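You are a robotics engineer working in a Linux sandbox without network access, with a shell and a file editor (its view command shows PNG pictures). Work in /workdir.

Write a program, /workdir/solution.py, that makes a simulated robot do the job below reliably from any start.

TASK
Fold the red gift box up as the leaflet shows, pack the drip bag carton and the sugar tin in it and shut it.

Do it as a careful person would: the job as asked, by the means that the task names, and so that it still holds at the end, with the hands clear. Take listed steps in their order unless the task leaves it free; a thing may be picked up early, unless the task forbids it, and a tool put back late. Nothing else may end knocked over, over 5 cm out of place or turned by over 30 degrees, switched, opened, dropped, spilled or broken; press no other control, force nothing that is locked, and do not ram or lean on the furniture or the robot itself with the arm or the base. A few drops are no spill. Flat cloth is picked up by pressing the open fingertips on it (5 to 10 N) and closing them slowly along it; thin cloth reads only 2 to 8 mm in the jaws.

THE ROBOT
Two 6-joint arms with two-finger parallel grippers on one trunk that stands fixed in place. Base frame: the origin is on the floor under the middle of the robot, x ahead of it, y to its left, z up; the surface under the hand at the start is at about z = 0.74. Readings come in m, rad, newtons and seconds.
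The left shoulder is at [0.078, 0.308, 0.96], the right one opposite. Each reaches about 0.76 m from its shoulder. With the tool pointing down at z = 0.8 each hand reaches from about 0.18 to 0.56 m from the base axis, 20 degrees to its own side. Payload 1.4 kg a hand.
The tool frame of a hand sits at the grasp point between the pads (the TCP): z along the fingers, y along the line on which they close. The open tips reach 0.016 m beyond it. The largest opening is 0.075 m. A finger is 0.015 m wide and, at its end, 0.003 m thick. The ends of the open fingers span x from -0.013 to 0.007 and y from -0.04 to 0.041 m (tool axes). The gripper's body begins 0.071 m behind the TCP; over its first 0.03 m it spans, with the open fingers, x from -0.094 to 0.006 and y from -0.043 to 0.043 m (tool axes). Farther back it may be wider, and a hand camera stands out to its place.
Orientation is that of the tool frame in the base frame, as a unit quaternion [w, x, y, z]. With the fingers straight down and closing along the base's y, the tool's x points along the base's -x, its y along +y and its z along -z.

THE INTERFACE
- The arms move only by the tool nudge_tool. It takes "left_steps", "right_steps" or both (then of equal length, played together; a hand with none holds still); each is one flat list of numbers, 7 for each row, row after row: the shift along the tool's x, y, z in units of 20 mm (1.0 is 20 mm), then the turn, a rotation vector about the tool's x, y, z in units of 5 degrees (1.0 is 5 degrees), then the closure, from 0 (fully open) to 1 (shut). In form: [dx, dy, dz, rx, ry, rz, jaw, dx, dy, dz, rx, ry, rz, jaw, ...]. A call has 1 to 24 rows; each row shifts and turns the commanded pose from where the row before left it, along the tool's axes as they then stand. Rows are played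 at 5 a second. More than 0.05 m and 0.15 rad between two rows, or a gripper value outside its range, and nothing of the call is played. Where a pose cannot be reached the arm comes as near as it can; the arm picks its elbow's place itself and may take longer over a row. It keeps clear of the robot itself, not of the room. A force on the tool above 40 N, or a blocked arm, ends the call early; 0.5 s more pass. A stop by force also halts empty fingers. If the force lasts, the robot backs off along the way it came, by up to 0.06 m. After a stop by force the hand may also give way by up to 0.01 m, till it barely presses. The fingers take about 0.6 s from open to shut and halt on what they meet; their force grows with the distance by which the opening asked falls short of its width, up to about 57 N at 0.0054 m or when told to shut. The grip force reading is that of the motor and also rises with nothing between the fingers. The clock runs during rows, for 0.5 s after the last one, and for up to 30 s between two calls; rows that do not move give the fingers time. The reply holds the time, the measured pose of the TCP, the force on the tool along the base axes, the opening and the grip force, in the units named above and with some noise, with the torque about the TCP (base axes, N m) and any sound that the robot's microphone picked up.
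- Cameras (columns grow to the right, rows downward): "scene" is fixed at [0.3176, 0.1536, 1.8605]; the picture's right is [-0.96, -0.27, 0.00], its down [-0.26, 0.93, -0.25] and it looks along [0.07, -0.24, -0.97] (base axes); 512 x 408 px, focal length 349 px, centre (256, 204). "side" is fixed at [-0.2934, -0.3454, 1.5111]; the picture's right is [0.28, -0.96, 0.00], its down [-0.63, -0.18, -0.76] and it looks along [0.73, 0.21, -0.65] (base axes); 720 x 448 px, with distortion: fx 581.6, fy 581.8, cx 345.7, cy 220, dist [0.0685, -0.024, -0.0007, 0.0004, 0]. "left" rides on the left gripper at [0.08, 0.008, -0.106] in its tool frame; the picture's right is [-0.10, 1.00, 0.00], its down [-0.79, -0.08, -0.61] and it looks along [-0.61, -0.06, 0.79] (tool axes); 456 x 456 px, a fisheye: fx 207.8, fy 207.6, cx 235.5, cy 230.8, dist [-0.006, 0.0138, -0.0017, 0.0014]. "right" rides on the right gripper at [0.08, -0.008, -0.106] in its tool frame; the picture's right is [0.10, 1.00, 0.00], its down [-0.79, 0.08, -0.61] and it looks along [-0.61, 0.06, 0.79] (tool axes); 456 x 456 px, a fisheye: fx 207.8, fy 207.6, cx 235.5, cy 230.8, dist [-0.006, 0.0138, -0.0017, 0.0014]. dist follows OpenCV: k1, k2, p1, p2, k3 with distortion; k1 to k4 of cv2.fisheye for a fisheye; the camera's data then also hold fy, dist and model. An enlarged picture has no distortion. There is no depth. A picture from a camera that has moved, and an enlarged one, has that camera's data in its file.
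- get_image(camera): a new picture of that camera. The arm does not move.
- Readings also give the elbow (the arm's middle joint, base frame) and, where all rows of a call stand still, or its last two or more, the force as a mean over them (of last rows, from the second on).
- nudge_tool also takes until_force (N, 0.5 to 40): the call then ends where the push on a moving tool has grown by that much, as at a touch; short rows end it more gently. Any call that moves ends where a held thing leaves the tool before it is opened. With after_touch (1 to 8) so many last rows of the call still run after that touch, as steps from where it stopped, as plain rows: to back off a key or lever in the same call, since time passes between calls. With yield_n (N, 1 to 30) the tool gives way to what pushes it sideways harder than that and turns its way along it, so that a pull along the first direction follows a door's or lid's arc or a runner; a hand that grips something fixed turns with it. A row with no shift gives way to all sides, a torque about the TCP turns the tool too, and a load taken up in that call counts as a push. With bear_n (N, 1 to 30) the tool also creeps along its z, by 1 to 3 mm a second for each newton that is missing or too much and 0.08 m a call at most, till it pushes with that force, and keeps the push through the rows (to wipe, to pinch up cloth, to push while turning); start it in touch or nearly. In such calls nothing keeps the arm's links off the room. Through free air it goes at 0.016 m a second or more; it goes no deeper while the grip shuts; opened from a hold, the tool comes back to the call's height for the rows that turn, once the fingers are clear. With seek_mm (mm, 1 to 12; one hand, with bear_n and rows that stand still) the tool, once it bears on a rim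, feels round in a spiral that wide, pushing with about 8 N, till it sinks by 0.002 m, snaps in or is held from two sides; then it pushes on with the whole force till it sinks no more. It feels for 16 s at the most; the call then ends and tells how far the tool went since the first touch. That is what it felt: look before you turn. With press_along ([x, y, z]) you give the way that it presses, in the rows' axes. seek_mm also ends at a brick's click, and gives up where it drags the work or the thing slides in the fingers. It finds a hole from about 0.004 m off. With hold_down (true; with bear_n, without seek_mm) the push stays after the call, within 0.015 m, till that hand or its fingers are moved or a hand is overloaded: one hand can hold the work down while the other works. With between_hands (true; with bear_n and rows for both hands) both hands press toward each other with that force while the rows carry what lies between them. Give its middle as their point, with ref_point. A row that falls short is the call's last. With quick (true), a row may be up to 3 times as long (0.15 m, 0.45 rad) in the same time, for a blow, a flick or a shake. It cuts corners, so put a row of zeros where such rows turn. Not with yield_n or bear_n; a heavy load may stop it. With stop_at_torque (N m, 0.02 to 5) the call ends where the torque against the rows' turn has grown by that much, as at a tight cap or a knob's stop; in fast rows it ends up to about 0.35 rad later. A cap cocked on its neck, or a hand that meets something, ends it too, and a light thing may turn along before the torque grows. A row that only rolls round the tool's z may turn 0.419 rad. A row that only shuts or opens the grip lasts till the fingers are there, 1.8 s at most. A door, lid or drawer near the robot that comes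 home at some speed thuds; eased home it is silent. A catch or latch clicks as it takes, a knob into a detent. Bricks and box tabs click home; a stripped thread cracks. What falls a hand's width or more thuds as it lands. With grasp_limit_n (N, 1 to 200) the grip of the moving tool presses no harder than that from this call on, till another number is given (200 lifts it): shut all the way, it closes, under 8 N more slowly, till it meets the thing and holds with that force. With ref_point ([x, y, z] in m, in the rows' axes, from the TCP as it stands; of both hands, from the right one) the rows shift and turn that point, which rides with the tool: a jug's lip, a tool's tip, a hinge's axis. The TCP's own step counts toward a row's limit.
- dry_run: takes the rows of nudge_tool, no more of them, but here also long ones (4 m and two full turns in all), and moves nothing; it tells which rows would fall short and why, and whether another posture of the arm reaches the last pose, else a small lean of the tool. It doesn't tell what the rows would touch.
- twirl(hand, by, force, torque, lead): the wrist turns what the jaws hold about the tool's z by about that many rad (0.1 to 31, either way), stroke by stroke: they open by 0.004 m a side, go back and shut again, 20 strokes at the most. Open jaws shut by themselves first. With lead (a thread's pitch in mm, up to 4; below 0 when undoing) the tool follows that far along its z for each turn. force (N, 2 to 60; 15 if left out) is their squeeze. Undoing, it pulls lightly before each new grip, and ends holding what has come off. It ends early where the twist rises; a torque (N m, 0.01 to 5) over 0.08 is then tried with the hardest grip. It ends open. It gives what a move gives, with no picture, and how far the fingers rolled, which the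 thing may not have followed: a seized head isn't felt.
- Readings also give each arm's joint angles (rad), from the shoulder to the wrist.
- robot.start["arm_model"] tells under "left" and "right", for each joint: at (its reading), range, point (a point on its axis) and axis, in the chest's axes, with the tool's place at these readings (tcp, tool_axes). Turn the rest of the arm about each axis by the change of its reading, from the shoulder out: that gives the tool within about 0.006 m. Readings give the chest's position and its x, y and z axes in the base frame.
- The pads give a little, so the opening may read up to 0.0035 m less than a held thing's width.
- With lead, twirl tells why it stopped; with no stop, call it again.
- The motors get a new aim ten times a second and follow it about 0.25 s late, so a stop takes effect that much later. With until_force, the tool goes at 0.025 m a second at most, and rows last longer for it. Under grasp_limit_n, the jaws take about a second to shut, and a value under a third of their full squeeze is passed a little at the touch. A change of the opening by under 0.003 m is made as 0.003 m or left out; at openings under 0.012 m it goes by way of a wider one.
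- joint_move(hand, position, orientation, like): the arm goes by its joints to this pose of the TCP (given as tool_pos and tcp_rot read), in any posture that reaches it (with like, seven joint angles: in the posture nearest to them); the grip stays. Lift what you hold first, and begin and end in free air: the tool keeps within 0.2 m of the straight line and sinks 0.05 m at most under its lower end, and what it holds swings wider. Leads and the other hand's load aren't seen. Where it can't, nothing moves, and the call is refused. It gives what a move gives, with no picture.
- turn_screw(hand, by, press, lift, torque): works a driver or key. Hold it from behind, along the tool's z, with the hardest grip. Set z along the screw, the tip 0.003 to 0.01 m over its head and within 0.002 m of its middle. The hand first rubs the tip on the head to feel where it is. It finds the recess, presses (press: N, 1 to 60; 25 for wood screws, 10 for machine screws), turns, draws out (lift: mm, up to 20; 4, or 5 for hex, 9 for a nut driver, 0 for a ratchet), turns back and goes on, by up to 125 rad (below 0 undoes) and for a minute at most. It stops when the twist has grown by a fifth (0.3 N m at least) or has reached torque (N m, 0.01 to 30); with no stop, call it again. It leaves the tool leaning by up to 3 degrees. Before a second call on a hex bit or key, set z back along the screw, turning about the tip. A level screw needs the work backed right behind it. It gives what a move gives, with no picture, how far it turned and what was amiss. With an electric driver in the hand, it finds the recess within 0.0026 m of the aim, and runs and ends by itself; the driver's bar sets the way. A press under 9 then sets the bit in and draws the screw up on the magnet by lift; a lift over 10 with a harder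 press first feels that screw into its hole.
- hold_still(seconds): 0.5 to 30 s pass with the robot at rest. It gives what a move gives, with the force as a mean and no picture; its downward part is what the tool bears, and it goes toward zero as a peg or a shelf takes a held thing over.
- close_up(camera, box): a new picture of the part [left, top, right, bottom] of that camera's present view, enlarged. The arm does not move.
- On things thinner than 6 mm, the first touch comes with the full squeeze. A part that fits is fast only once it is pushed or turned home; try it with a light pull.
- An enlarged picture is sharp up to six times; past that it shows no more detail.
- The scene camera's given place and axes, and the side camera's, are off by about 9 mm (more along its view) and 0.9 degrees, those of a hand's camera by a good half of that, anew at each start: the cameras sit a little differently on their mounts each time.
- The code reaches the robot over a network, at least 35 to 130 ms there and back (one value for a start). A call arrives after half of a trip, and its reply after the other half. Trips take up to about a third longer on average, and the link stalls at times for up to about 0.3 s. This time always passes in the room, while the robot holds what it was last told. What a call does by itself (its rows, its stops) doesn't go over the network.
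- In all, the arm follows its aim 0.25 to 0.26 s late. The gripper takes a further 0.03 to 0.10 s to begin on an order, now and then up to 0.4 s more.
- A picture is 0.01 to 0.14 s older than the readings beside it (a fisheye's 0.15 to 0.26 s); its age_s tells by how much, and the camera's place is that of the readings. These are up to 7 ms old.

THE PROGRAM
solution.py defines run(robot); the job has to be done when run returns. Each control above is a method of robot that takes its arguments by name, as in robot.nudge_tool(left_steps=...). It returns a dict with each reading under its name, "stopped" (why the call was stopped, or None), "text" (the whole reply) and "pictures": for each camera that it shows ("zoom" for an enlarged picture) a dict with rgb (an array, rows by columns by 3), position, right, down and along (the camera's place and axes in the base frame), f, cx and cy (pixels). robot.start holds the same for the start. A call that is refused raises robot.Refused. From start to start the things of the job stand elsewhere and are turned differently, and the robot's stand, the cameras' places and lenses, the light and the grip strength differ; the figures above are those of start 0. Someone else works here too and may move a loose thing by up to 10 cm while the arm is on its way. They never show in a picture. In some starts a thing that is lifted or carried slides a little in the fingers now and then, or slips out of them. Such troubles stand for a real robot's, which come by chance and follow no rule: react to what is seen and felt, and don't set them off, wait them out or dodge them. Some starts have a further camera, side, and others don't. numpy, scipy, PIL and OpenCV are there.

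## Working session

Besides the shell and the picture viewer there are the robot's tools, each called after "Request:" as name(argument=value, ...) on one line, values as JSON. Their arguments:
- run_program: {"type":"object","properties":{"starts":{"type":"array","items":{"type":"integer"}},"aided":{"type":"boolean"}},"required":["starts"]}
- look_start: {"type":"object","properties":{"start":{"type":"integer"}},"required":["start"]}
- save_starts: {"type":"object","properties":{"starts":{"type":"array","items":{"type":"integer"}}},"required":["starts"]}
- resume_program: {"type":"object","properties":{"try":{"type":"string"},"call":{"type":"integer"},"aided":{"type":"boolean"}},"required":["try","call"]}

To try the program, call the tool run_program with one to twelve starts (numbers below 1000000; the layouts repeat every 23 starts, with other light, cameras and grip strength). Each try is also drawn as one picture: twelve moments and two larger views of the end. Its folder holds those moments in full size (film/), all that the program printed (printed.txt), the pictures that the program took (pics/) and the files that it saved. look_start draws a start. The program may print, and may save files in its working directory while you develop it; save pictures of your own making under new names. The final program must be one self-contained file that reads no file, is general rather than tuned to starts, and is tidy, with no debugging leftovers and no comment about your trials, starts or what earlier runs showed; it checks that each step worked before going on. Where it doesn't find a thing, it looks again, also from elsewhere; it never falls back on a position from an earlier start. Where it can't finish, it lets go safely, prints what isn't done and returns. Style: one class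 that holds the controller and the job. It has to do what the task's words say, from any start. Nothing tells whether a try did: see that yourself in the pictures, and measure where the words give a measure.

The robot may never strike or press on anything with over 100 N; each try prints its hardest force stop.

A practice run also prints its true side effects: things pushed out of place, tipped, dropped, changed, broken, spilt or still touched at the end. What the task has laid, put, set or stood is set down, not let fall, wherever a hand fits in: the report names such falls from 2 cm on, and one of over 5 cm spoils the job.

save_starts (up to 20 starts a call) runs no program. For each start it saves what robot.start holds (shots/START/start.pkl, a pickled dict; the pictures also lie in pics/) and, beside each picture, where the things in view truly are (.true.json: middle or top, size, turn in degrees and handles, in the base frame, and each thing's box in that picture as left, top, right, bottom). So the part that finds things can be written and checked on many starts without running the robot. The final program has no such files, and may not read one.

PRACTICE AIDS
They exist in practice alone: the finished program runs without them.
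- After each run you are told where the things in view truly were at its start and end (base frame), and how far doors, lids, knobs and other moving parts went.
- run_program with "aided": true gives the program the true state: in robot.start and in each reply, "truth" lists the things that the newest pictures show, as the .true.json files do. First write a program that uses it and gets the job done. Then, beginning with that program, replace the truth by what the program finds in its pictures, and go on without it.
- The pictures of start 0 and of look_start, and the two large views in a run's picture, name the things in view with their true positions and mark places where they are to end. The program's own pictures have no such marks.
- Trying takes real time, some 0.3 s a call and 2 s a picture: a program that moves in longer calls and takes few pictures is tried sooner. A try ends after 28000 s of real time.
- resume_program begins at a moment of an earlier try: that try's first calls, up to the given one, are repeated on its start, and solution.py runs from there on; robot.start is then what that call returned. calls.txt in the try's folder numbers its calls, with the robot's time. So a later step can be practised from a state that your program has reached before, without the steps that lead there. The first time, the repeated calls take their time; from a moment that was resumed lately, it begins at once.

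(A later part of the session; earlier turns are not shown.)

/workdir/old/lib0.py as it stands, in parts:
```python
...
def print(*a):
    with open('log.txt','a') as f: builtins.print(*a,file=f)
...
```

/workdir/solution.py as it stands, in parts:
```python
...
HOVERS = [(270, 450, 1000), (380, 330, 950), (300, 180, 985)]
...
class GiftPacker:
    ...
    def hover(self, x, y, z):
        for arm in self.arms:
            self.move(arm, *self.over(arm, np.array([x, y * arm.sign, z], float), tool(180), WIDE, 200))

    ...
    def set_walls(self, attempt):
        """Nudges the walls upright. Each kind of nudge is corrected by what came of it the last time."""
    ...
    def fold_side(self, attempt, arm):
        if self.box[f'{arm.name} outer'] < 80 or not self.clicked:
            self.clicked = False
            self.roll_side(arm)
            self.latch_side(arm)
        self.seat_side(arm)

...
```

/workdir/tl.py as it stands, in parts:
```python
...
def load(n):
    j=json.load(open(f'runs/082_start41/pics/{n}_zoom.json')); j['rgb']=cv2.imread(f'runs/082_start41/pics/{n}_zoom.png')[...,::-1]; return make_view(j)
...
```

```bash
cd /workdir && cat src/j_pack.py src/k_lid.py src/l_job.py
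```

```text
    # ------------------------------------------------------------ the carton and the tin

    def spot(self, thing, arm, p):
        """Looks closely for a thing around a point. Tells whether it is there."""
        for _ in range(3):
            view = self.view_from(arm, p, 85 if arm else 120)
            score, found, yaw = search_thing(view, thing, grid_around(p, 120, 2), 3)
            if score > .62 and norm(found - p) < 45:
                self.places[thing.name] = found, yaw
                return True
            if score < .4 or norm(found - p) < 45:
                break
            p = found
        return False

    def find_thing(self, thing):
        """Finds a thing on the table, from above or else through the hands' cameras, moving them if need be."""
        for place in HOVERS:
            self.hover(*place)
            self.wait(.5)
            for arm in (None, *self.arms):
                score, p, _ = search_thing(self.view_from(arm), thing, table_grid(self.box['z'] + THING_HEIGHT), 9,
                                           self.table > 8)
                if score > .45 and self.spot(thing, arm, p):
                    return
        raise Trouble(f'the {thing.name} was not found')

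    def nearest_arm(self, thing):
        return self.left if self.places[thing.name][0][1] > 0 else self.right

    def margin(self, arm, p, R):
        """How many degrees the joints keep from their limits at a pose; below zero if it is out of reach."""
        q, miss = solve(arm, p, R)
        q = q - arm.errors[:6]
        room = min((p + R @ point)[0] - radius for point, radius in HAND_BULK) - MOUNT_FRONT
        return min(np.degrees(np.minimum(q - arm.low, arm.high - q).min()) - 2 - miss, room / 2)

    def choose_grip(self, arm, places, leans):
        """For each place and turn of a thing, the turn of a hand that holds it across; and the joints' margin."""
        def best_turn(p, yaw, lean):
            turns = [tool(camera, camera, lean) for camera in (yaw, yaw + 180)]
            margins = [min(self.margin(arm, p + height * UP, R) for height in (0, 70)) for R in turns]
            return turns[np.argmax(margins)], max(margins)

        options = [list(zip(*[best_turn(*place, lean) for place in places])) for lean in leans]
        scores = [min(15, *margins) - abs(lean) / 5 for (_, margins), lean in zip(options, leans)]
        turns, margins = options[np.argmax(scores)]
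        return turns, min(margins)

    def take(self, arm, thing, goal, leans):
        """Lifts a thing just off the table. Gives the turn of the hand that will lay it as the goal asks."""
        def grip():
            p, yaw = self.places[thing.name]
            p = np.array([*p[:2], self.box['z'] + 5])
            turns, margin = self.choose_grip(arm, [(p, yaw), goal], leans)
            if margin < -4:
                raise Setback(f'the {thing.name} is out of reach')
            return p, *turns

        p, first, _ = grip()
        self.move(arm, *self.over(arm, p, first, WIDE, 70), way(rest=3))
        if not self.spot(thing, arm, self.places[thing.name][0]):
            raise Setback(f'the {thing.name} is no longer there')
        p, first, last = grip()
        self.move(arm, way(p + 70 * UP, first))
        for height, step in ((25, 30), (0, 6)):
            self.move(arm, way(p + height * UP, step=step, rest=1))
            there = self.spot(thing, arm, p + 13 * UP)
            if not there or (abs((self.places[thing.name][0] - p)[:2] @ first[:2, :2]) > [15, 8]).any():
                raise Setback(f'the {thing.name} has moved')
        if self.felt(arm)[2] > p[2] + 8:
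            raise Setback(f'a finger has landed on the {thing.name}')
        self.settle(arm)
        self.move(arm, way(opening=62), way(opening=0, rest=8), grasp_limit_n=thing.squeeze)
        self.carry(arm, thing, way(arm.p + 14 * UP, step=6))
        return last

    def carry(self, arm, thing, *points):
        for point in points:
            self.move(arm, point)
            if not 48 < self.gap(arm) < 60:
                raise Setback(f'the {thing.name} is not in the fingers')

    def set_down(self, arm, thing, p):
        self.carry(arm, thing, way(p + 12 * UP, step=12))
        self.move(arm, way(p, force=-2 * UP, step=4), way(rest=2), way(opening=64, rest=4))
        self.move(arm, way(step=10), way(arm.p + 85 * UP, step=12), grasp_limit_n=200)
        self.places[thing.name] = p + 13 * UP, azimuth(arm.R[:, 0])

    def work_area(self):
        """A mask on the table's grid of where the card or the hands are yet to sweep low over the table."""
        x, y = self.home['x'], self.hind.sign * 290
        areas = [laid(oblong(400, 560), x, 0, 0), laid(oblong(500, 400), x, 0, 0), laid(oblong(130, 180), x, y, 0)]
        for share in np.linspace(0, 1, 12) if self.box['back'] < 45 else ():
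            pose = self.on_the_way(self.sideways, share)
            areas += [laid(1.1 * panel.outline, pose['x'], pose['y'], pose['yaw']) for panel in PANELS.values()]
        return stamp(table_grid(0), *areas)

    def is_handy(self, thing):
        """Whether a thing is out of the way, and can be taken so that it will lie lengthwise in the box."""
        p, yaw = self.places[thing.name]
        places = [(p - 13 * UP, yaw), (self.at(0, 0, 8, self.home), self.home['yaw'])]
        return (not (stamp(table_grid(0), laid(oblong(*THING_OUTLINE), *p[:2], yaw)) * self.work_area()).any()
                and self.choose_grip(self.nearest_arm(thing), places, PACKING_LEANS)[1] > 0)

    def put_aside(self, attempt, thing):
        arm, (p, yaw), grid = self.nearest_arm(thing), self.places[thing.name], table_grid(self.box['z'] + 5)
        free = np.maximum(self.bare_table, stamp(grid, laid(oblong(130, 85), *p[:2], yaw))) > self.work_area()
        room = 4 * cv2.distanceTransform(free.astype(np.uint8), cv2.DIST_L2, 5)
        distance = norm((grid - arm.points[0])[..., :2])
        strain = np.maximum(abs(distance - 400) - 70, 350 - grid[..., 0]).clip(0)
        cost = 30 * (75 - room).clip(0) + strain ** 2 / 8 + norm(grid - p)
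        goal = grid.reshape(-1, 3)[cost.argmin()]
        yaw = azimuth(goal - arm.points[0]) + np.clip(wrap(yaw - azimuth(goal - arm.points[0]), 180), -45, 45)
        self.carry(arm, thing, way(goal + 14 * UP, self.take(arm, thing, (goal, yaw), range(-20, 61, 5)), step=15))
        self.set_down(arm, thing, goal)

    def put_in(self, attempt, thing, level):
        arm, goal = self.nearest_arm(thing), self.at(0, 2, HALF + 6.5 + level)
        last = self.take(arm, thing, (goal, self.box['yaw']), PACKING_LEANS)
        self.carry(arm, thing, way(self.beside(arm, 260, 15, 19), last, step=20),
                   way(self.beside(arm, 170, -5, 84), step=15), way(self.at(0, 0, 84), step=15))
        self.set_down(arm, thing, goal)

    def is_packed(self, thing):
        p, yaw = self.places[thing.name]
        corners = laid(oblong(*THING_OUTLINE), *self.in_box_frame(p)[:2], yaw - self.box['yaw'])
        return (abs(corners) < [90, 60]).all()

    # ------------------------------------------------------------ the lid

    def on_tuck(self, arm, lid, tuck=0., opening=0, away=0., press=0., step=12):
        """A waypoint that has the tuck flap between the fingers, from this arm's side."""
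        placed = frames({**self.box, 'lid': lid, 'tuck': tuck})
        R, t = placed['tuck']
        camera, slope = 90 + 90 * arm.sign, self.box['back'] + lid + tuck
        twist = rz(arm.sign * max(0, 108 - slope) * .45)
        turn = rz(self.box['yaw']) @ rx(slope - 90) @ twist @ tool(camera, camera, 63)
        p = R @ [-45 * arm.sign, 238, 0] + t - away * turn[:, 2]
        return way(p, turn, opening, -press * placed['lid'][0][:, 1], step)

    def hold_lid_upright(self, arm):
        """Takes the tuck flap and draws the lid forward by it, while the other hand holds the box down by a corner."""
        other, lid, tuck = self.other(arm), self.box['lid'], self.box['tuck']
        self.hold_down(other, self.beside(other, 91, -26, 62), self.sided(other, -152, -62, 42), (0, 0, -14), 110)
        entry = self.on_tuck(arm, lid, tuck)
        self.move(arm, *self.reach(arm, entry.p, entry.R, 65, 150))
        self.move(arm, *[self.on_tuck(arm, angle, tuck, gap) for angle, gap in np.linspace((lid, 65), (18, 20), 6)])
        self.box['lid'] = 18
        self.pinch(arm)
        self.move(arm, self.on_tuck(arm, 18, tuck, press=7, step=6))

    def let_lid_go(self, arm, lid, tuck):
        self.move(arm, self.on_tuck(arm, lid, tuck, press=2), way(opening=30, rest=4),
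                  self.on_tuck(arm, lid, tuck, 30, 130))
        self.box.update(lid=lid, tuck=tuck)

    def fold_wing(self, attempt, arm):
        def turn(a):
            return self.sided(arm, *[np.interp(a, [0, 130], ends) for ends in ((-100, -150), (-10, -70), (63, 63))])

        name = f'{arm.name} wing'
        self.hold_lid_upright(self.other(arm))
        self.stand_by(arm)
        self.move(arm, *self.reach(arm, self.against(name, -35, 45, 170, turn(0)).p, turn(0)))
        self.overfold(arm, name, 34, 170, turn, start=-10, goal=161 + 2 * attempt, force=2.5, dwell=5, increase=.3)
        self.stand_by(arm, 150)
        self.let_lid_go(self.other(arm), 5, self.box['tuck'])

    def fold_tuck(self, attempt):
        """Bends the tuck flap little past square, as its spring is what will hold the lid shut."""
        arm = self.left
        self.hold_lid_upright(arm)
        self.move(arm, *[self.on_tuck(arm, 18 - .42 * tuck, tuck, press=6) for tuck in np.linspace(15, 104, 7)])
        self.wait(5)
        self.move(arm, self.on_tuck(arm, -15, 80, press=2))
        self.let_lid_go(arm, -3, 56)

    def on_lid(self, name, radius, lid, tuck, tilt, opening, force=(0, 0), away=0.):
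        """A waypoint that has the right hand's lower finger on the tuck flap, or its upper finger on the lid."""
        R = rz(self.box['yaw']) @ rx(tilt) @ tool(0, 0, 20)
        panel, t = frames({**self.box, 'back': 91, 'lid': lid, 'tuck': tuck})[name]
        across = R[:, 1] * np.sign(R[2, 1]) * (opening if name == 'tuck' else -opening) / 2
        p = panel @ (PANELS[name].crease + [0, radius, -HALF - away]) + t
        return way(p + across, R, opening, self.along(0, *force), 6)

    def astride(self, lid, *rest):
        """A waypoint with one finger on the tuck flap and the other level with the lid."""
        normal, hinge = self.along(0, -cos(lid + 1), -sin(lid + 1)), self.on_lid('lid', 0, lid, *rest).p
        near, far = [(self.on_lid('tuck', radius, lid, *rest).p - hinge) @ normal for radius in (0, 1)]
        return self.on_lid('tuck', min(36, near / (near - far)), lid, *rest)

    def back_box(self, force):
        behind = self.against('back', 90, 48, 0, self.sided(self.left, -70, 12, 48))
        self.move(self.left, *self.reach(self.left, behind.p + self.along(0, 12), behind.R, height=150), behind)
        self.settle(self.left)
        self.move(self.left, way(force=self.along(0, -force)))

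    def lead_tuck_in(self, start, tuck):
        """One finger steers the tuck flap in behind the front wall, while its fellow brings the lid down.

        A lid that has been down before is limp: it bears no push from above till the flap is in.
        """
        limp, first = start > 30, np.array([start, tuck, np.interp(start, [0, 35, 50], [12, 27, 30])])
        above = self.on_lid('tuck', 36, *first, 42, away=20)
        lowering = np.linspace(first + [0, 8, 0], np.maximum(first - [3, 0, 0], [35, 72, 27]), 6)[1:]
        self.move(self.right, *self.reach(self.right, above.p, above.R, 42, 150), self.on_lid('tuck', 36, *first, 42),
                  *[self.on_lid('tuck', 36, *angles, 42, (0, 0 if limp else -1)) for angles in lowering])
        self.back_box(2.8 if limp else 1)
        self.trace(self.right, *[
            self.astride(max(lid, start - 6), *rest, (ahead, 0 if limp and lid < start + 6 else down))
            for lid, *rest, (ahead, down) in TUCKING])

    def shut_lid(self, attempt):
        left, right = self.arms
        lid, tuck = self.box['lid'] + self.box['back'] - 91, self.box['tuck']
        if lid > 58 and tuck > 90:
            self.back_box(0)
            above = self.on_lid('lid', 78, lid, tuck, 30, 44, away=15)
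            self.move(right, *self.reach(right, above.p, above.R, 44, 150))
        else:
            self.lead_tuck_in(lid, tuck)
        for lid, tilt, force in ((70, 30, 2), (74, 18, 2), (80, 10, 2), (86, 6, 3)):
            self.move(right, self.on_lid('lid', 78, lid, 90, tilt, 44, (0, -force)))
        self.move(left, way(step=4), way(left.p + self.along(0, 15), step=6))
        self.box.update(lid=90, tuck=90)
        if self.felt(right)[2] > right.p[2] + 12:
            raise Setback('the lid does not go down')
        self.move(right, self.on_lid('lid', 78, 89, 90, 5, 44, (0, -12)))
        self.wait(8)
        self.move(right, *self.rise(right, 140))

    # ------------------------------------------------------------ the job

    def let_go(self):
        """Ends all pushing and gripping, and takes the hands away."""
        for _ in range(3):
            try:
                for arm in self.arms:
                    self.move(arm, way(opening=min(self.gap(arm) + 12, WIDE), rest=3), grasp_limit_n=200)
                self.park(*self.arms)
                break
            except Setback as setback:
                print(f'letting go: {setback}')
        for arm in self.arms:
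            self.adopt_reading(arm)

    def achieve(self, goal, reached, step, *args, check=None, attempts=4):
        """Takes a step and looks at what came of it, till its goal is reached."""
        for attempt in range(attempts):
            if reached():
                return
            try:
                step(attempt, *args)
                self.park(*sorted(self.arms, key=lambda arm: norm(arm.force)))
            except Setback as setback:
                print(f'{goal}: {setback}')
                if "robot's body" in str(setback):
                    self.home['x'] = max(self.home['x'], min(self.box['x'] + 14, 440))
                self.let_go()
            (check or self.look)()
        if not reached():
            raise Trouble(f'{goal} failed {attempts} times')

    def choose_home(self, width, least):
        """Picks the place where the box is worked on: near the robot, but with the table under this much of it."""
        x = np.arange(least, 451.)
        inside = self.on_table([[(ahead, y) for ahead in x] for y in (-width / 2, width / 2)]).min(0)
        self.home = dict(x=x[np.minimum(inside, 56).argmax()], y=0, z=self.box['z'], yaw=-90)

    def prepare(self):
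        self.hover(*HOVERS[0])
        self.calibrate(FIRST_STATIONS)
        self.hover(*HOVERS[0])
        self.bare_table, whole = find_table(self.view_from(None), self.box['z'])
        self.table = 4 * cv2.distanceTransform(whole, cv2.DIST_L2, 5)
        self.choose_home(460, 400)
        self.hind, self.fore = self.arms if cos(self.box['yaw']) > 0 else self.arms[::-1]
        side = self.hind.sign
        self.sideways = dict(self.home, x=max(self.home['x'], 420), y=-50 * side, yaw=90 - 90 * side)
        for thing in (CARTON, TIN):
            self.make_handy(thing)
        self.achieve('sliding the flat box within reach', lambda: self.lies_at(self.sideways, 15, 6), self.drag_blank,
                     check=self.find_blank, attempts=9)
        self.calibrate(SECOND_STATIONS)

    def check_thing(self, thing):
        if not self.spot(thing, None, self.places[thing.name][0]):
            self.find_thing(thing)

    def make_handy(self, thing):
        self.find_thing(thing)
        self.achieve(f'putting the {thing.name} aside', lambda: self.is_handy(thing), self.put_aside, thing,
                     check=lambda: self.check_thing(thing), attempts=6)

    def is_home(self):
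        return self.lies_at(self.home, 22, 8) and self.box['x'] > self.home['x'] - 10

    def bring_home(self):
        self.achieve('turning the box', self.is_home, self.turn_box)

    def realign(self):
        self.look()
        self.bring_home()

    def fold_walls(self):
        self.achieve('slanting the lid', lambda: self.height('tuck') > 16, self.slant_lid)
        self.achieve('raising the front wall', lambda: self.box['front'] > 52, self.raise_front)
        self.achieve('creasing the front wall', lambda: self.box['front'] > 86, self.push_front_over)
        self.achieve('slanting the lid', lambda: self.height('tuck') > 10, self.slant_lid)
        self.achieve('raising the back wall', lambda: self.box['back'] > 35, self.draw_back_up)
        self.achieve('creasing the back wall', lambda: self.box['back'] > 86, self.push_back_over)

    def fold_sides(self):
        walls = ('front', 'back')
        self.bring_home()
        for arm in self.arms:
            self.achieve(f'folding the {arm.name} ears', lambda: all(self.ear_is_in(arm, wall) for wall in walls),
                         self.fold_ears, arm, check=self.realign)
        self.achieve('setting the walls upright', lambda: all(map(self.is_plumb, walls)), self.set_walls,
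                     check=self.realign, attempts=7)
        for arm in (self.right, self.left):
            self.bring_home()
            self.achieve(f'slanting the {arm.name} side', lambda: self.height(f'{arm.name} inner') > 9,
                         self.slant_side, arm, check=self.realign, attempts=6)
            self.achieve(f'folding the {arm.name} side', lambda: arm.name in self.latched, self.fold_side, arm,
                         attempts=6)

    def pack(self):
        self.choose_home(100, 405)
        self.bring_home()
        for thing, level in ((CARTON, 0), (TIN, THING_HEIGHT)):
            self.make_handy(thing)
            self.achieve(f'packing the {thing.name}', lambda: self.is_packed(thing), self.put_in, thing, level,
                         check=lambda: (self.realign(), self.check_thing(thing)), attempts=6)

    def shut(self):
        for arm in self.arms:
            self.achieve(f'folding the {arm.name} wing', lambda: self.box[f'{arm.name} wing'] > 88, self.fold_wing, arm,
                         check=self.realign, attempts=6)
        self.achieve('folding the tuck flap', lambda: self.box['tuck'] > 42, self.fold_tuck)
        self.achieve('shutting the lid', lambda: is_shut(self.box), self.shut_lid)

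    def work(self):
        stages = [('the walls are not up', self.prepare), ('the walls are not up', self.fold_walls),
                  ('the sides are not folded', self.fold_sides), ('the things are not packed', self.pack),
                  ('the lid is not shut', self.shut)]
        for done, (_, stage) in enumerate(stages):
            try:
                stage()
            except (Trouble, Setback, self.robot.Refused) as why:
                print(f'Not finished ({why}):', ', '.join(dict(stages[done:])))
                self.let_go()
                return
        print('The box is folded, packed and shut.')


def run(robot):
    GiftPacker(robot).work()
```

```bash
cd /workdir && ./mk - < main.tmp; ls -la solution.py; cat > smoke.py <<'E'
import pickle, importlib, sys, numpy as np
import solution as S
st = pickle.load(open('shots/0/start.pkl','rb'))
class R:
    start = st
    class Refused(Exception): pass
    def joint_move(s, **k): return dict(st, stopped=None, text='')
    def nudge_tool(s, **k): return dict(st, stopped=None, text='')
    def hold_still(s, **k): return dict(st, stopped=None, text='')
g = S.GiftPacker(R()); g.hover(*S.HOVERS[0]); print('ok', g.clicked, g.nudge_aims)
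g.box.update(x=410,y=0,yaw=-90,front=82,back=92, z=741)
g.home=dict(g.box)
g.set_walls(0); print(g.nudged); g.box.update(front=84, back=83); g.set_walls(1); print(g.nudged, g.nudge_aims)
try: g.fold_side(0, g.right)
except S.Setback as e: print('setback', e)
E
python smoke.py; tail -5 solution.py
```

```text
-rw-r--r-- 1 agent agent 97542 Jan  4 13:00 solution.py
ok False {('back', 1): 85, ('back', -1): 89, ('front', 1): 85, ('front', -1): 89}
{'back': np.int64(-1), 'front': np.int64(1)}
{'back': np.int64(1), 'front': np.int64(1)} {('back', 1): 85, ('back', -1): np.float64(91.5), ('front', 1): np.float64(87.5), ('front', -1): 89}
setback the tabs are not home
            try: return _o(s, *a, **k)
            finally: s.verbose = s.split = False
        f.__name__ = n; setattr(Dev, n, f)
def main(robot):
    s=begin(robot); s.work(); s.tell('END t=%.0f real %.0f'%(s.reading['t'],time.time()-T0))
```

Request:
run_program(starts=[92,116,120,125,126,127,130,131,132,134,135,137], aided=true)

```text
start 92: the program ran to its end; ended at 1629 s after 620 calls; force stops 0; side effects: none; picture: runs/094_start92/film.png
truly, at the start (base frame, m): red gift box middle [0.478, -0.076, 0.745], turned -97.0 degrees; drip bag carton middle [0.609, 0.228, 0.752], turned 20.0 degrees; red gift box inside top [0.482, -0.077, 0.746], turned -97.0 degrees; sugar tin middle [0.293, -0.398, 0.752], turned -60.0 degrees; red gift box right front ear middle [0.382, -0.179, 0.745], turned to -0.0 degrees (shut 90.0, open 0.0); red gift box right inner wall middle [0.454, -0.263, 0.745], turned to 0.0 degrees (shut 90.0, open 0.0); red gift box right wall top middle [0.458, -0.231, 0.745], turned to 0.0 degrees (shut 90.0, open 0.0); red gift box right outer wall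 middle [0.462, -0.198, 0.745], turned to -0.0 degrees (shut 90.0, open 0.0); red gift box front wall middle [0.396, -0.066, 0.745], turned to 0.0 degrees (shut 90.0, open 0.0); red gift box right back ear middle [0.545, -0.2, 0.745], turned to 0.0 degrees (shut 90.0, open 0.0); red gift box back wall middle [0.561, -0.087, 0.745], turned to -0.0 degrees (shut 90.0, open 0.0); red gift box right lid wing middle [0.629, -0.2, 0.745], turned to 0.0 degrees (shut 90.0, open 0.0); leaflet middle [0.64, -0.488, 0.876], turned -119.0 degrees; red gift box left front ear middle [0.411, 0.047, 0.745], turned to -0.0 degrees (shut 90.0, open 0.0); red gift box lid middle [0.642, -0.098, 0.745], turned to -0.0 degrees (shut 90.0, open 0.0); red gift box left outer wall middle [0.494, 0.046, 0.745], turned to -0.0 degrees (shut 90.0, open 0.0)
truly, at the end (base frame, m): red gift box middle [0.415, -0.007, 0.745], turned -90.0 degrees; drip bag carton middle [0.412, -0.011, 0.755], turned -91.0 degrees; red gift box inside top [0.419, -0.007, 0.746], turned -90.0 degrees; sugar tin middle [0.411, -0.003, 0.773], turned 90.0 degrees; leaflet middle [0.64, -0.488, 0.876], turned -119.0 degrees; red gift box right wall top middle [0.414, -0.097, 0.804], turned to 92.9 degrees (shut 90.0, open 0.0); red gift box left wall top middle [0.415, 0.083, 0.804], turned to 93.6 degrees (shut 90.0, open 0.0); red gift box right front ear middle [0.384, -0.097, 0.773], turned to 89.5 degrees (shut 90.0, open 0.0); red gift box right outer wall middle [0.414, -0.101, 0.775], turned to 89.5 degrees (shut 90.0, open 0.0); red gift box left front ear middle [0.384, 0.083, 0.773], turned to 89.5 degrees (shut 90.0, open 0.0); red gift box right inner wall middle [0.414, -0.094, 0.775], turned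 to 86.4 degrees (shut 90.0, open 0.0); red gift box left outer wall middle [0.415, 0.086, 0.775], turned to 89.5 degrees (shut 90.0, open 0.0); red gift box right lid wing middle [0.415, -0.088, 0.78], turned to 93.8 degrees (shut 90.0, open 0.0); red gift box right back ear middle [0.444, -0.097, 0.773], turned to 89.5 degrees (shut 90.0, open 0.0); red gift box left inner wall middle [0.415, 0.079, 0.775], turned to 85.7 degrees (shut 90.0, open 0.0); red gift box left lid wing middle [0.415, 0.073, 0.78], turned to 93.7 degrees (shut 90.0, open 0.0)
truly, parts that move: red gift box right front ear turns from 90 (shut) to 0 (open) degrees: -0 at the start, -27.9 to 159.3 on the way, 89.5 at the end; red gift box right inner wall turns from 90 (shut) to 0 (open) degrees: 0 at the start, 0 to 108.2 on the way, 86.4 at the end; red gift box right wall top turns from 90 (shut) to 0 (open) degrees: 0 at the start, 0 to 98.3 on the way, 92.9 at the end; red gift box right outer wall turns from 90 (shut) to 0 (open) degrees: -0 at the start, -0.1 to 90.4 on the way, 89.5 at the end; red gift box front wall turns from 90 (shut) to 0 (open) degrees: 0 at the start, 0 to 146.9 on the way, 89.2 at the end; red gift box right back ear turns from 90 (shut) to 0 (open) degrees: 0 at the start, -75.4 to 151.5 on the way, 89.5 at the end; red gift box back wall turns from 90 (shut) to 0 (open) degrees: -0 at the start, -0.1 to 160.1 on the way, 91.2 at the end; red gift box right lid wing turns from 90 (shut) to 0 (open) degrees: 0 at the start, 0 to 160.3 on the way, 93.8 at the end
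The box is folded, packed and shut.

start 116: the program ran to its end; ended at 335 s after 166 calls; force stops 0; side effects: none; picture: runs/094_start116/film.png
truly, at the start (base frame, m): red gift box middle [0.446, -0.007, 0.737], turned -59.0 degrees; drip bag carton middle [0.507, 0.315, 0.745], turned -146.0 degrees; red gift box inside top [0.45, -0.005, 0.739], turned -59.0 degrees; sugar tin middle [0.461, -0.354, 0.745], turned -160.0 degrees; red gift box left front ear middle [0.317, 0.048, 0.737], turned to -0.0 degrees (shut 90.0, open 0.0); red gift box left inner wall middle [0.348, 0.154, 0.737], turned to 0.0 degrees (shut 90.0, open 0.0); red gift box left wall top middle [0.365, 0.127, 0.737], turned to 0.0 degrees (shut 90.0, open 0.0); red gift box left outer wall middle [0.382, 0.098, 0.737], turned to -0.0 degrees (shut 90.0, open 0.0); red gift box front wall middle [0.375, -0.05, 0.737], turned to 0.0 degrees (shut 90.0, open 0.0); red gift box left back ear middle [0.457, 0.133, 0.737], turned to 0.0 degrees (shut 90.0, open 0.0); red gift box back wall middle [0.518, 0.037, 0.737], turned to -0.0 degrees (shut 90.0, open 0.0); red gift box left lid wing middle [0.534, 0.168, 0.737], turned to 0.0 degrees (shut 90.0, open 0.0); red gift box right front ear middle [0.435, -0.146, 0.737], turned to -0.0 degrees (shut 90.0, open 0.0); red gift box right outer wall middle [0.51, -0.112, 0.737], turned to -0.0 degrees (shut 90.0, open 0.0); red gift box lid middle [0.588, 0.079, 0.737], turned to -0.0 degrees (shut 90.0, open 0.0)
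truly, at the end (base frame, m): red gift box middle [0.441, -0.037, 0.737], turned -11.0 degrees; drip bag carton middle [0.541, 0.365, 0.745], turned -146.0 degrees; red gift box inside top [0.441, -0.033, 0.739], turned -11.0 degrees; sugar tin middle [0.461, -0.354, 0.745], turned -160.0 degrees; red gift box tuck flap middle [0.486, 0.202, 0.737], turned to -0.0 degrees (shut 90.0, open 0.0); red gift box left lid wing middle [0.37, 0.145, 0.737], turned to 0.0 degrees (shut 90.0, open 0.0); red gift box front wall middle [0.425, -0.119, 0.737], turned to -0.0 degrees (shut 90.0, open 0.0); red gift box left front ear middle [0.314, -0.097, 0.737], turned to 0.0 degrees (shut 90.0, open 0.0); red gift box lid middle [0.471, 0.125, 0.737], turned to 0.0 degrees (shut 90.0, open 0.0); red gift box right front ear middle [0.537, -0.139, 0.737], turned to 0.0 degrees (shut 90.0, open 0.0); red gift box left back ear middle [0.344, 0.064, 0.737], turned to 0.0 degrees (shut 90.0, open 0.0)
truly, parts that move: red gift box left front ear turns from 90 (shut) to 0 (open) degrees: -0 at the start, -0 to -0 on the way, 0 at the end; red gift box left inner wall turns from 90 (shut) to 0 (open) degrees: 0 at the start, 0 to 0 on the way, -0 at the end; red gift box left wall top turns from 90 (shut) to 0 (open) degrees: 0 at the start, 0 to 0 on the way, -0 at the end; red gift box left outer wall turns from 90 (shut) to 0 (open) degrees: -0 at the start, -0 to -0 on the way, 0 at the end; red gift box front wall turns from 90 (shut) to 0 (open) degrees: 0 at the start, 0 to 0 on the way, -0 at the end; red gift box left back ear turns from 90 (shut) to 0 (open) degrees: 0 at the start, 0 to 0 on the way, 0 at the end; red gift box back wall turns from 90 (shut) to 0 (open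) degrees: -0 at the start, -0 to -0 on the way, -0 at the end; red gift box left lid wing turns from 90 (shut) to 0 (open) degrees: 0 at the start, 0 to 0 on the way, 0 at the end
Not finished (sliding the flat box within reach failed 9 times): the walls are not up, the sides are not folded, the things are not packed, the lid is not shut

start 120: the program ran to its end; ended at 1661 s after 641 calls; force stops 0; side effects: none; picture: runs/094_start120/film.png
truly, at the start (base frame, m): red gift box middle [0.436, -0.041, 0.75], turned -61.0 degrees; drip bag carton middle [0.412, 0.249, 0.757], turned -156.0 degrees; red gift box inside top [0.44, -0.039, 0.751], turned -61.0 degrees; sugar tin middle [0.654, -0.212, 0.757], turned 38.0 degrees; red gift box left inner wall middle [0.345, 0.124, 0.75], turned to 0.0 degrees (shut 90.0, open 0.0); red gift box left wall top middle [0.361, 0.096, 0.75], turned to 0.0 degrees (shut 90.0, open 0.0); red gift box left outer wall middle [0.377, 0.067, 0.75], turned to -0.0 degrees (shut 90.0, open 0.0); red gift box left front ear middle [0.31, 0.019, 0.75], turned to -0.0 degrees (shut 90.0, open 0.0); red gift box left back ear middle [0.453, 0.099, 0.75], turned to 0.0 degrees (shut 90.0, open 0.0); red gift box front wall middle [0.364, -0.081, 0.75], turned to 0.0 degrees (shut 90.0, open 0.0); red gift box right front ear middle [0.42, -0.18, 0.75], turned to -0.0 degrees (shut 90.0, open 0.0); red gift box left lid wing middle [0.531, 0.13, 0.75], turned to 0.0 degrees (shut 90.0, open 0.0); red gift box back wall middle [0.51, 0.0, 0.75], turned to -0.0 degrees (shut 90.0, open 0.0); red gift box right outer wall middle [0.496, -0.148, 0.75], turned to -0.0 degrees (shut 90.0, open 0.0);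 red gift box right wall top middle [0.512, -0.177, 0.75], turned to 0.0 degrees (shut 90.0, open 0.0); red gift box lid middle [0.581, 0.04, 0.75], turned to -0.0 degrees (shut 90.0, open 0.0)
truly, at the end (base frame, m): red gift box middle [0.419, -0.007, 0.75], turned -85.0 degrees; drip bag carton middle [0.417, -0.008, 0.76], turned 96.0 degrees; red gift box inside top [0.423, -0.007, 0.751], turned -85.0 degrees; sugar tin middle [0.42, -0.005, 0.778], turned 94.0 degrees; red gift box right wall top middle [0.427, -0.097, 0.809], turned to 93.6 degrees (shut 90.0, open 0.0); red gift box left wall top middle [0.41, 0.083, 0.809], turned to 93.6 degrees (shut 90.0, open 0.0); red gift box right front ear middle [0.397, -0.1, 0.778], turned to 89.5 degrees (shut 90.0, open 0.0); red gift box right outer wall middle [0.428, -0.1, 0.779], turned to 89.5 degrees (shut 90.0, open 0.0); red gift box left outer wall middle [0.41, 0.086, 0.779], turned to 89.5 degrees (shut 90.0, open 0.0); red gift box left front ear middle [0.38, 0.08, 0.778], turned to 89.5 degrees (shut 90.0, open 0.0); red gift box right inner wall middle [0.427, -0.093, 0.779], turned to 85.7 degrees (shut 90.0, open 0.0); red gift box left inner wall middle [0.411, 0.079, 0.779], turned to 85.7 degrees (shut 90.0, open 0.0); red gift box left lid wing middle [0.412, 0.074, 0.785], turned to 92.2 degrees (shut 90.0, open 0.0); red gift box right lid wing middle [0.427, -0.087, 0.785], turned to 95.0 degrees (shut 90.0, open 0.0); red gift box left back ear middle [0.44, 0.085, 0.777], turned to 89.5 degrees (shut 90.0, open 0.0); red gift box right back ear middle [0.457, -0.094, 0.777], turned to 89.5 degrees (shut 90.0, open 0.0)
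truly, parts that move: red gift box left inner wall turns from 90 (shut) to 0 (open) degrees: 0 at the start, 0 to 111.1 on the way, 85.7 at the end; red gift box left wall top turns from 90 (shut) to 0 (open) degrees: 0 at the start, 0 to 98.6 on the way, 93.6 at the end; red gift box left outer wall turns from 90 (shut) to 0 (open) degrees: -0 at the start, -0.5 to 90.4 on the way, 89.5 at the end; red gift box left front ear turns from 90 (shut) to 0 (open) degrees: -0 at the start, -31.1 to 159.9 on the way, 89.5 at the end; red gift box left back ear turns from 90 (shut) to 0 (open) degrees: 0 at the start, -74.5 to 151.1 on the way, 89.5 at the end; red gift box front wall turns from 90 (shut) to 0 (open) degrees: 0 at the start, 0 to 147.7 on the way, 89.2 at the end; red gift box right front ear turns from 90 (shut) to 0 (open) degrees: -0 at the start, -31.1 to 156.6 on the way, 89.5 at the end; red gift box left lid wing turns from 90 (shut) to 0 (open) degrees: 0 at the start, 0 to 157.7 on the way, 92.2 at the end
The box is folded, packed and shut.

start 125: the program ran to its end; ended at 1805 s after 720 calls; force stops 0; side effects: none; picture: runs/094_start125/film.png
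truly, at the start (base frame, m): red gift box middle [0.391, 0.075, 0.735], turned -156.0 degrees; drip bag carton middle [0.296, 0.277, 0.743], turned -76.0 degrees; red gift box inside top [0.393, 0.071, 0.737], turned -156.0 degrees; sugar tin middle [0.332, -0.326, 0.743], turned 20.0 degrees; red gift box front wall middle [0.357, 0.15, 0.735], turned to 0.0 degrees (shut 90.0, open 0.0); red gift box right back ear middle [0.322, -0.047, 0.735], turned to 0.0 degrees (shut 90.0, open 0.0); red gift box right lid wing middle [0.366, -0.119, 0.735], turned to 0.0 degrees (shut 90.0, open 0.0); red gift box left front ear middle [0.46, 0.196, 0.735], turned to -0.0 degrees (shut 90.0, open 0.0); red gift box right outer wall middle [0.279, 0.024, 0.735], turned to -0.0 degrees (shut 90.0, open 0.0); red gift box right wall top middle [0.249, 0.01, 0.735], turned to 0.0 degrees (shut 90.0, open 0.0); red gift box right inner wall middle [0.22, -0.003, 0.735], turned to 0.0 degrees (shut 90.0, open 0.0); red gift box right front ear middle [0.254, 0.102, 0.735], turned to -0.0 degrees (shut 90.0, open 0.0); red gift box back wall middle [0.426, -0.002, 0.735], turned to -0.0 degrees (shut 90.0, open 0.0); red gift box lid middle [0.46, -0.076, 0.735], turned to -0.0 degrees (shut 90.0, open 0.0); red gift box left outer wall middle [0.503, 0.126, 0.735], turned to -0.0 degrees (shut 90.0, open 0.0); red gift box tuck flap middle [0.492, -0.147, 0.735], turned to -0.0 degrees (shut 90.0, open 0.0)
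truly, at the end (base frame, m): red gift box middle [0.408, -0.001, 0.735], turned -90.0 degrees; drip bag carton middle [0.404, -0.003, 0.746], turned -91.0 degrees; red gift box inside top [0.412, -0.001, 0.737], turned -90.0 degrees; sugar tin middle [0.405, 0.004, 0.764], turned 91.0 degrees; red gift box right wall top middle [0.407, -0.091, 0.794], turned to 92.8 degrees (shut 90.0, open 0.0); red gift box left wall top middle [0.408, 0.089, 0.794], turned to 93.5 degrees (shut 90.0, open 0.0); red gift box right front ear middle [0.376, -0.091, 0.764], turned to 89.5 degrees (shut 90.0, open 0.0); red gift box right outer wall middle [0.407, -0.095, 0.765], turned to 89.5 degrees (shut 90.0, open 0.0); red gift box left front ear middle [0.378, 0.089, 0.764], turned to 89.5 degrees (shut 90.0, open 0.0); red gift box left outer wall middle [0.408, 0.093, 0.765], turned to 89.5 degrees (shut 90.0, open 0.0); red gift box right inner wall middle [0.407, -0.087, 0.765], turned to 86.5 degrees (shut 90.0, open 0.0); red gift box right lid wing middle [0.408, -0.081, 0.77], turned to 94.4 degrees (shut 90.0, open 0.0); red gift box left inner wall middle [0.408, 0.085, 0.765], turned to 85.8 degrees (shut 90.0, open 0.0); red gift box right back ear middle [0.437, -0.091, 0.763], turned to 89.5 degrees (shut 90.0, open 0.0); red gift box left lid wing middle [0.409, 0.08, 0.77], turned to 91.8 degrees (shut 90.0, open 0.0); red gift box left back ear middle [0.438, 0.089, 0.763], turned to 89.5 degrees (shut 90.0, open 0.0)
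truly, parts that move: red gift box front wall turns from 90 (shut) to 0 (open) degrees: 0 at the start, 0 to 145.8 on the way, 89.2 at the end; red gift box right back ear turns from 90 (shut) to 0 (open) degrees: 0 at the start, -71.7 to 153.2 on the way, 89.5 at the end; red gift box right lid wing turns from 90 (shut) to 0 (open) degrees: 0 at the start, 0 to 161.6 on the way, 94.4 at the end; red gift box left front ear turns from 90 (shut) to 0 (open) degrees: -0 at the start, -26.3 to 154.3 on the way, 89.5 at the end; red gift box right outer wall turns from 90 (shut) to 0 (open) degrees: -0 at the start, -0.1 to 90.4 on the way, 89.5 at the end; red gift box right wall top turns from 90 (shut) to 0 (open) degrees: 0 at the start, 0 to 98.4 on the way, 92.8 at the end; red gift box right inner wall turns from 90 (shut) to 0 (open) degrees: 0 at the start, 0 to 108.8 on the way, 86.5 at the end; red gift box right front ear turns from 90 (shut) to 0 (open) degrees: -0 at the start, -26.3 to 156.5 on the way, 89.5 at the end
folding the left side: the tabs are not home
The box is folded, packed and shut.

start 126: the program ran to its end; ended at 1565 s after 613 calls; force stops 0; side effects: none; picture: runs/094_start126/film.png
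truly, at the start (base frame, m): red gift box middle [0.494, 0.01, 0.748], turned 45.0 degrees; drip bag carton middle [0.363, 0.36, 0.755], turned 77.0 degrees; red gift box inside top [0.491, 0.013, 0.749], turned 45.0 degrees; sugar tin middle [0.417, -0.281, 0.755], turned -50.0 degrees; red gift box left inner wall middle [0.36, -0.122, 0.748], turned to 0.0 degrees (shut 90.0, open 0.0); red gift box tuck flap middle [0.323, 0.183, 0.748], turned to -0.0 degrees (shut 90.0, open 0.0); red gift box left wall top middle [0.383, -0.099, 0.748], turned to 0.0 degrees (shut 90.0, open 0.0); red gift box left back ear middle [0.356, -0.011, 0.748], turned to 0.0 degrees (shut 90.0, open 0.0); red gift box lid middle [0.378, 0.128, 0.748], turned to -0.0 degrees (shut 90.0, open 0.0); red gift box left outer wall middle [0.407, -0.076, 0.748], turned to -0.0 degrees (shut 90.0, open 0.0); red gift box left lid wing middle [0.304, 0.055, 0.748], turned to 0.0 degrees (shut 90.0, open 0.0); red gift box right lid wing middle [0.451, 0.201, 0.748], turned to 0.0 degrees (shut 90.0, open 0.0); red gift box back wall middle [0.435, 0.07, 0.748], turned to -0.0 degrees (shut 90.0, open 0.0); red gift box left front ear middle [0.471, -0.128, 0.748], turned to -0.0 degrees (shut 90.0, open 0.0); red gift box right back ear middle [0.517, 0.149, 0.748], turned to 0.0 degrees (shut 90.0, open 0.0); red gift box front wall middle [0.553, -0.049, 0.748], turned to 0.0 degrees (shut 90.0, open 0.0)
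truly, at the end (base frame, m): red gift box middle [0.419, 0.0, 0.748], turned -91.0 degrees; drip bag carton middle [0.416, 0.001, 0.758], turned -92.0 degrees; red gift box inside top [0.423, 0.0, 0.749], turned -91.0 degrees; sugar tin middle [0.422, 0.003, 0.776], turned 88.0 degrees; red gift box right wall top middle [0.417, -0.09, 0.806], turned to 93.3 degrees (shut 90.0, open 0.0); red gift box left wall top middle [0.421, 0.091, 0.806], turned to 93.6 degrees (shut 90.0, open 0.0); red gift box right front ear middle [0.386, -0.089, 0.776], turned to 89.5 degrees (shut 90.0, open 0.0); red gift box right outer wall middle [0.417, -0.093, 0.777], turned to 89.5 degrees (shut 90.0, open 0.0); red gift box left front ear middle [0.391, 0.091, 0.776], turned to 89.5 degrees (shut 90.0, open 0.0); red gift box left outer wall middle [0.421, 0.094, 0.777], turned to 89.5 degrees (shut 90.0, open 0.0); red gift box right inner wall middle [0.417, -0.086, 0.777], turned to 86.0 degrees (shut 90.0, open 0.0); red gift box right lid wing middle [0.418, -0.081, 0.783], turned to 92.7 degrees (shut 90.0, open 0.0); red gift box left inner wall middle [0.421, 0.087, 0.777], turned to 85.7 degrees (shut 90.0, open 0.0); red gift box right back ear middle [0.446, -0.09, 0.775], turned to 89.5 degrees (shut 90.0, open 0.0); red gift box left lid wing middle [0.422, 0.081, 0.783], turned to 92.5 degrees (shut 90.0, open 0.0); red gift box left back ear middle [0.451, 0.09, 0.775], turned to 89.5 degrees (shut 90.0, open 0.0)
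truly, parts that move: red gift box left inner wall turns from 90 (shut) to 0 (open) degrees: 0 at the start, 0 to 109.6 on the way, 85.7 at the end; red gift box tuck flap turns from 90 (shut) to 0 (open) degrees: -0 at the start, -4.3 to 132.8 on the way, 88.1 at the end; red gift box left wall top turns from 90 (shut) to 0 (open) degrees: 0 at the start, 0 to 98.6 on the way, 93.6 at the end; red gift box left back ear turns from 90 (shut) to 0 (open) degrees: 0 at the start, -70.8 to 153.9 on the way, 89.5 at the end; red gift box lid turns from 90 (shut) to 0 (open) degrees: -0 at the start, -64.4 to 91.5 on the way, 91.5 at the end; red gift box left outer wall turns from 90 (shut) to 0 (open) degrees: -0 at the start, -0.1 to 90.4 on the way, 89.5 at the end; red gift box left lid wing turns from 90 (shut) to 0 (open) degrees: 0 at the start, 0 to 159.4 on the way, 92.5 at the end; red gift box right lid wing turns from 90 (shut) to 0 (open) degrees: 0 at the start, -1.4 to 158.2 on the way, 92.7 at the end
The box is folded, packed and shut.

start 127: the program ran to its end; ended at 1554 s after 611 calls; force stops 0; side effects: none; picture: runs/094_start127/film.png
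truly, at the start (base frame, m): red gift box middle [0.455, -0.039, 0.746], turned -60.0 degrees; drip bag carton middle [0.406, 0.241, 0.753], turned 102.0 degrees; red gift box inside top [0.459, -0.037, 0.747], turned -60.0 degrees; sugar tin middle [0.349, -0.364, 0.753], turned 79.0 degrees; red gift box left inner wall middle [0.36, 0.123, 0.746], turned to 0.0 degrees (shut 90.0, open 0.0); red gift box left wall top middle [0.376, 0.095, 0.746], turned to 0.0 degrees (shut 90.0, open 0.0); red gift box left outer wall middle [0.393, 0.067, 0.746], turned to -0.0 degrees (shut 90.0, open 0.0); red gift box left front ear middle [0.327, 0.017, 0.746], turned to -0.0 degrees (shut 90.0, open 0.0); red gift box front wall middle [0.384, -0.081, 0.746], turned to 0.0 degrees (shut 90.0, open 0.0); red gift box right front ear middle [0.442, -0.179, 0.746], turned to -0.0 degrees (shut 90.0, open 0.0); red gift box left back ear middle [0.469, 0.1, 0.746], turned to 0.0 degrees (shut 90.0, open 0.0); red gift box right outer wall middle [0.518, -0.145, 0.746], turned to -0.0 degrees (shut 90.0, open 0.0); red gift box left lid wing middle [0.546, 0.134, 0.746], turned to 0.0 degrees (shut 90.0, open 0.0); red gift box back wall middle [0.528, 0.003, 0.746], turned to -0.0 degrees (shut 90.0, open 0.0); red gift box right wall top middle [0.534, -0.174, 0.746], turned to 0.0 degrees (shut 90.0, open 0.0); red gift box right inner wall middle [0.551, -0.201, 0.746], turned to 0.0 degrees (shut 90.0, open 0.0)
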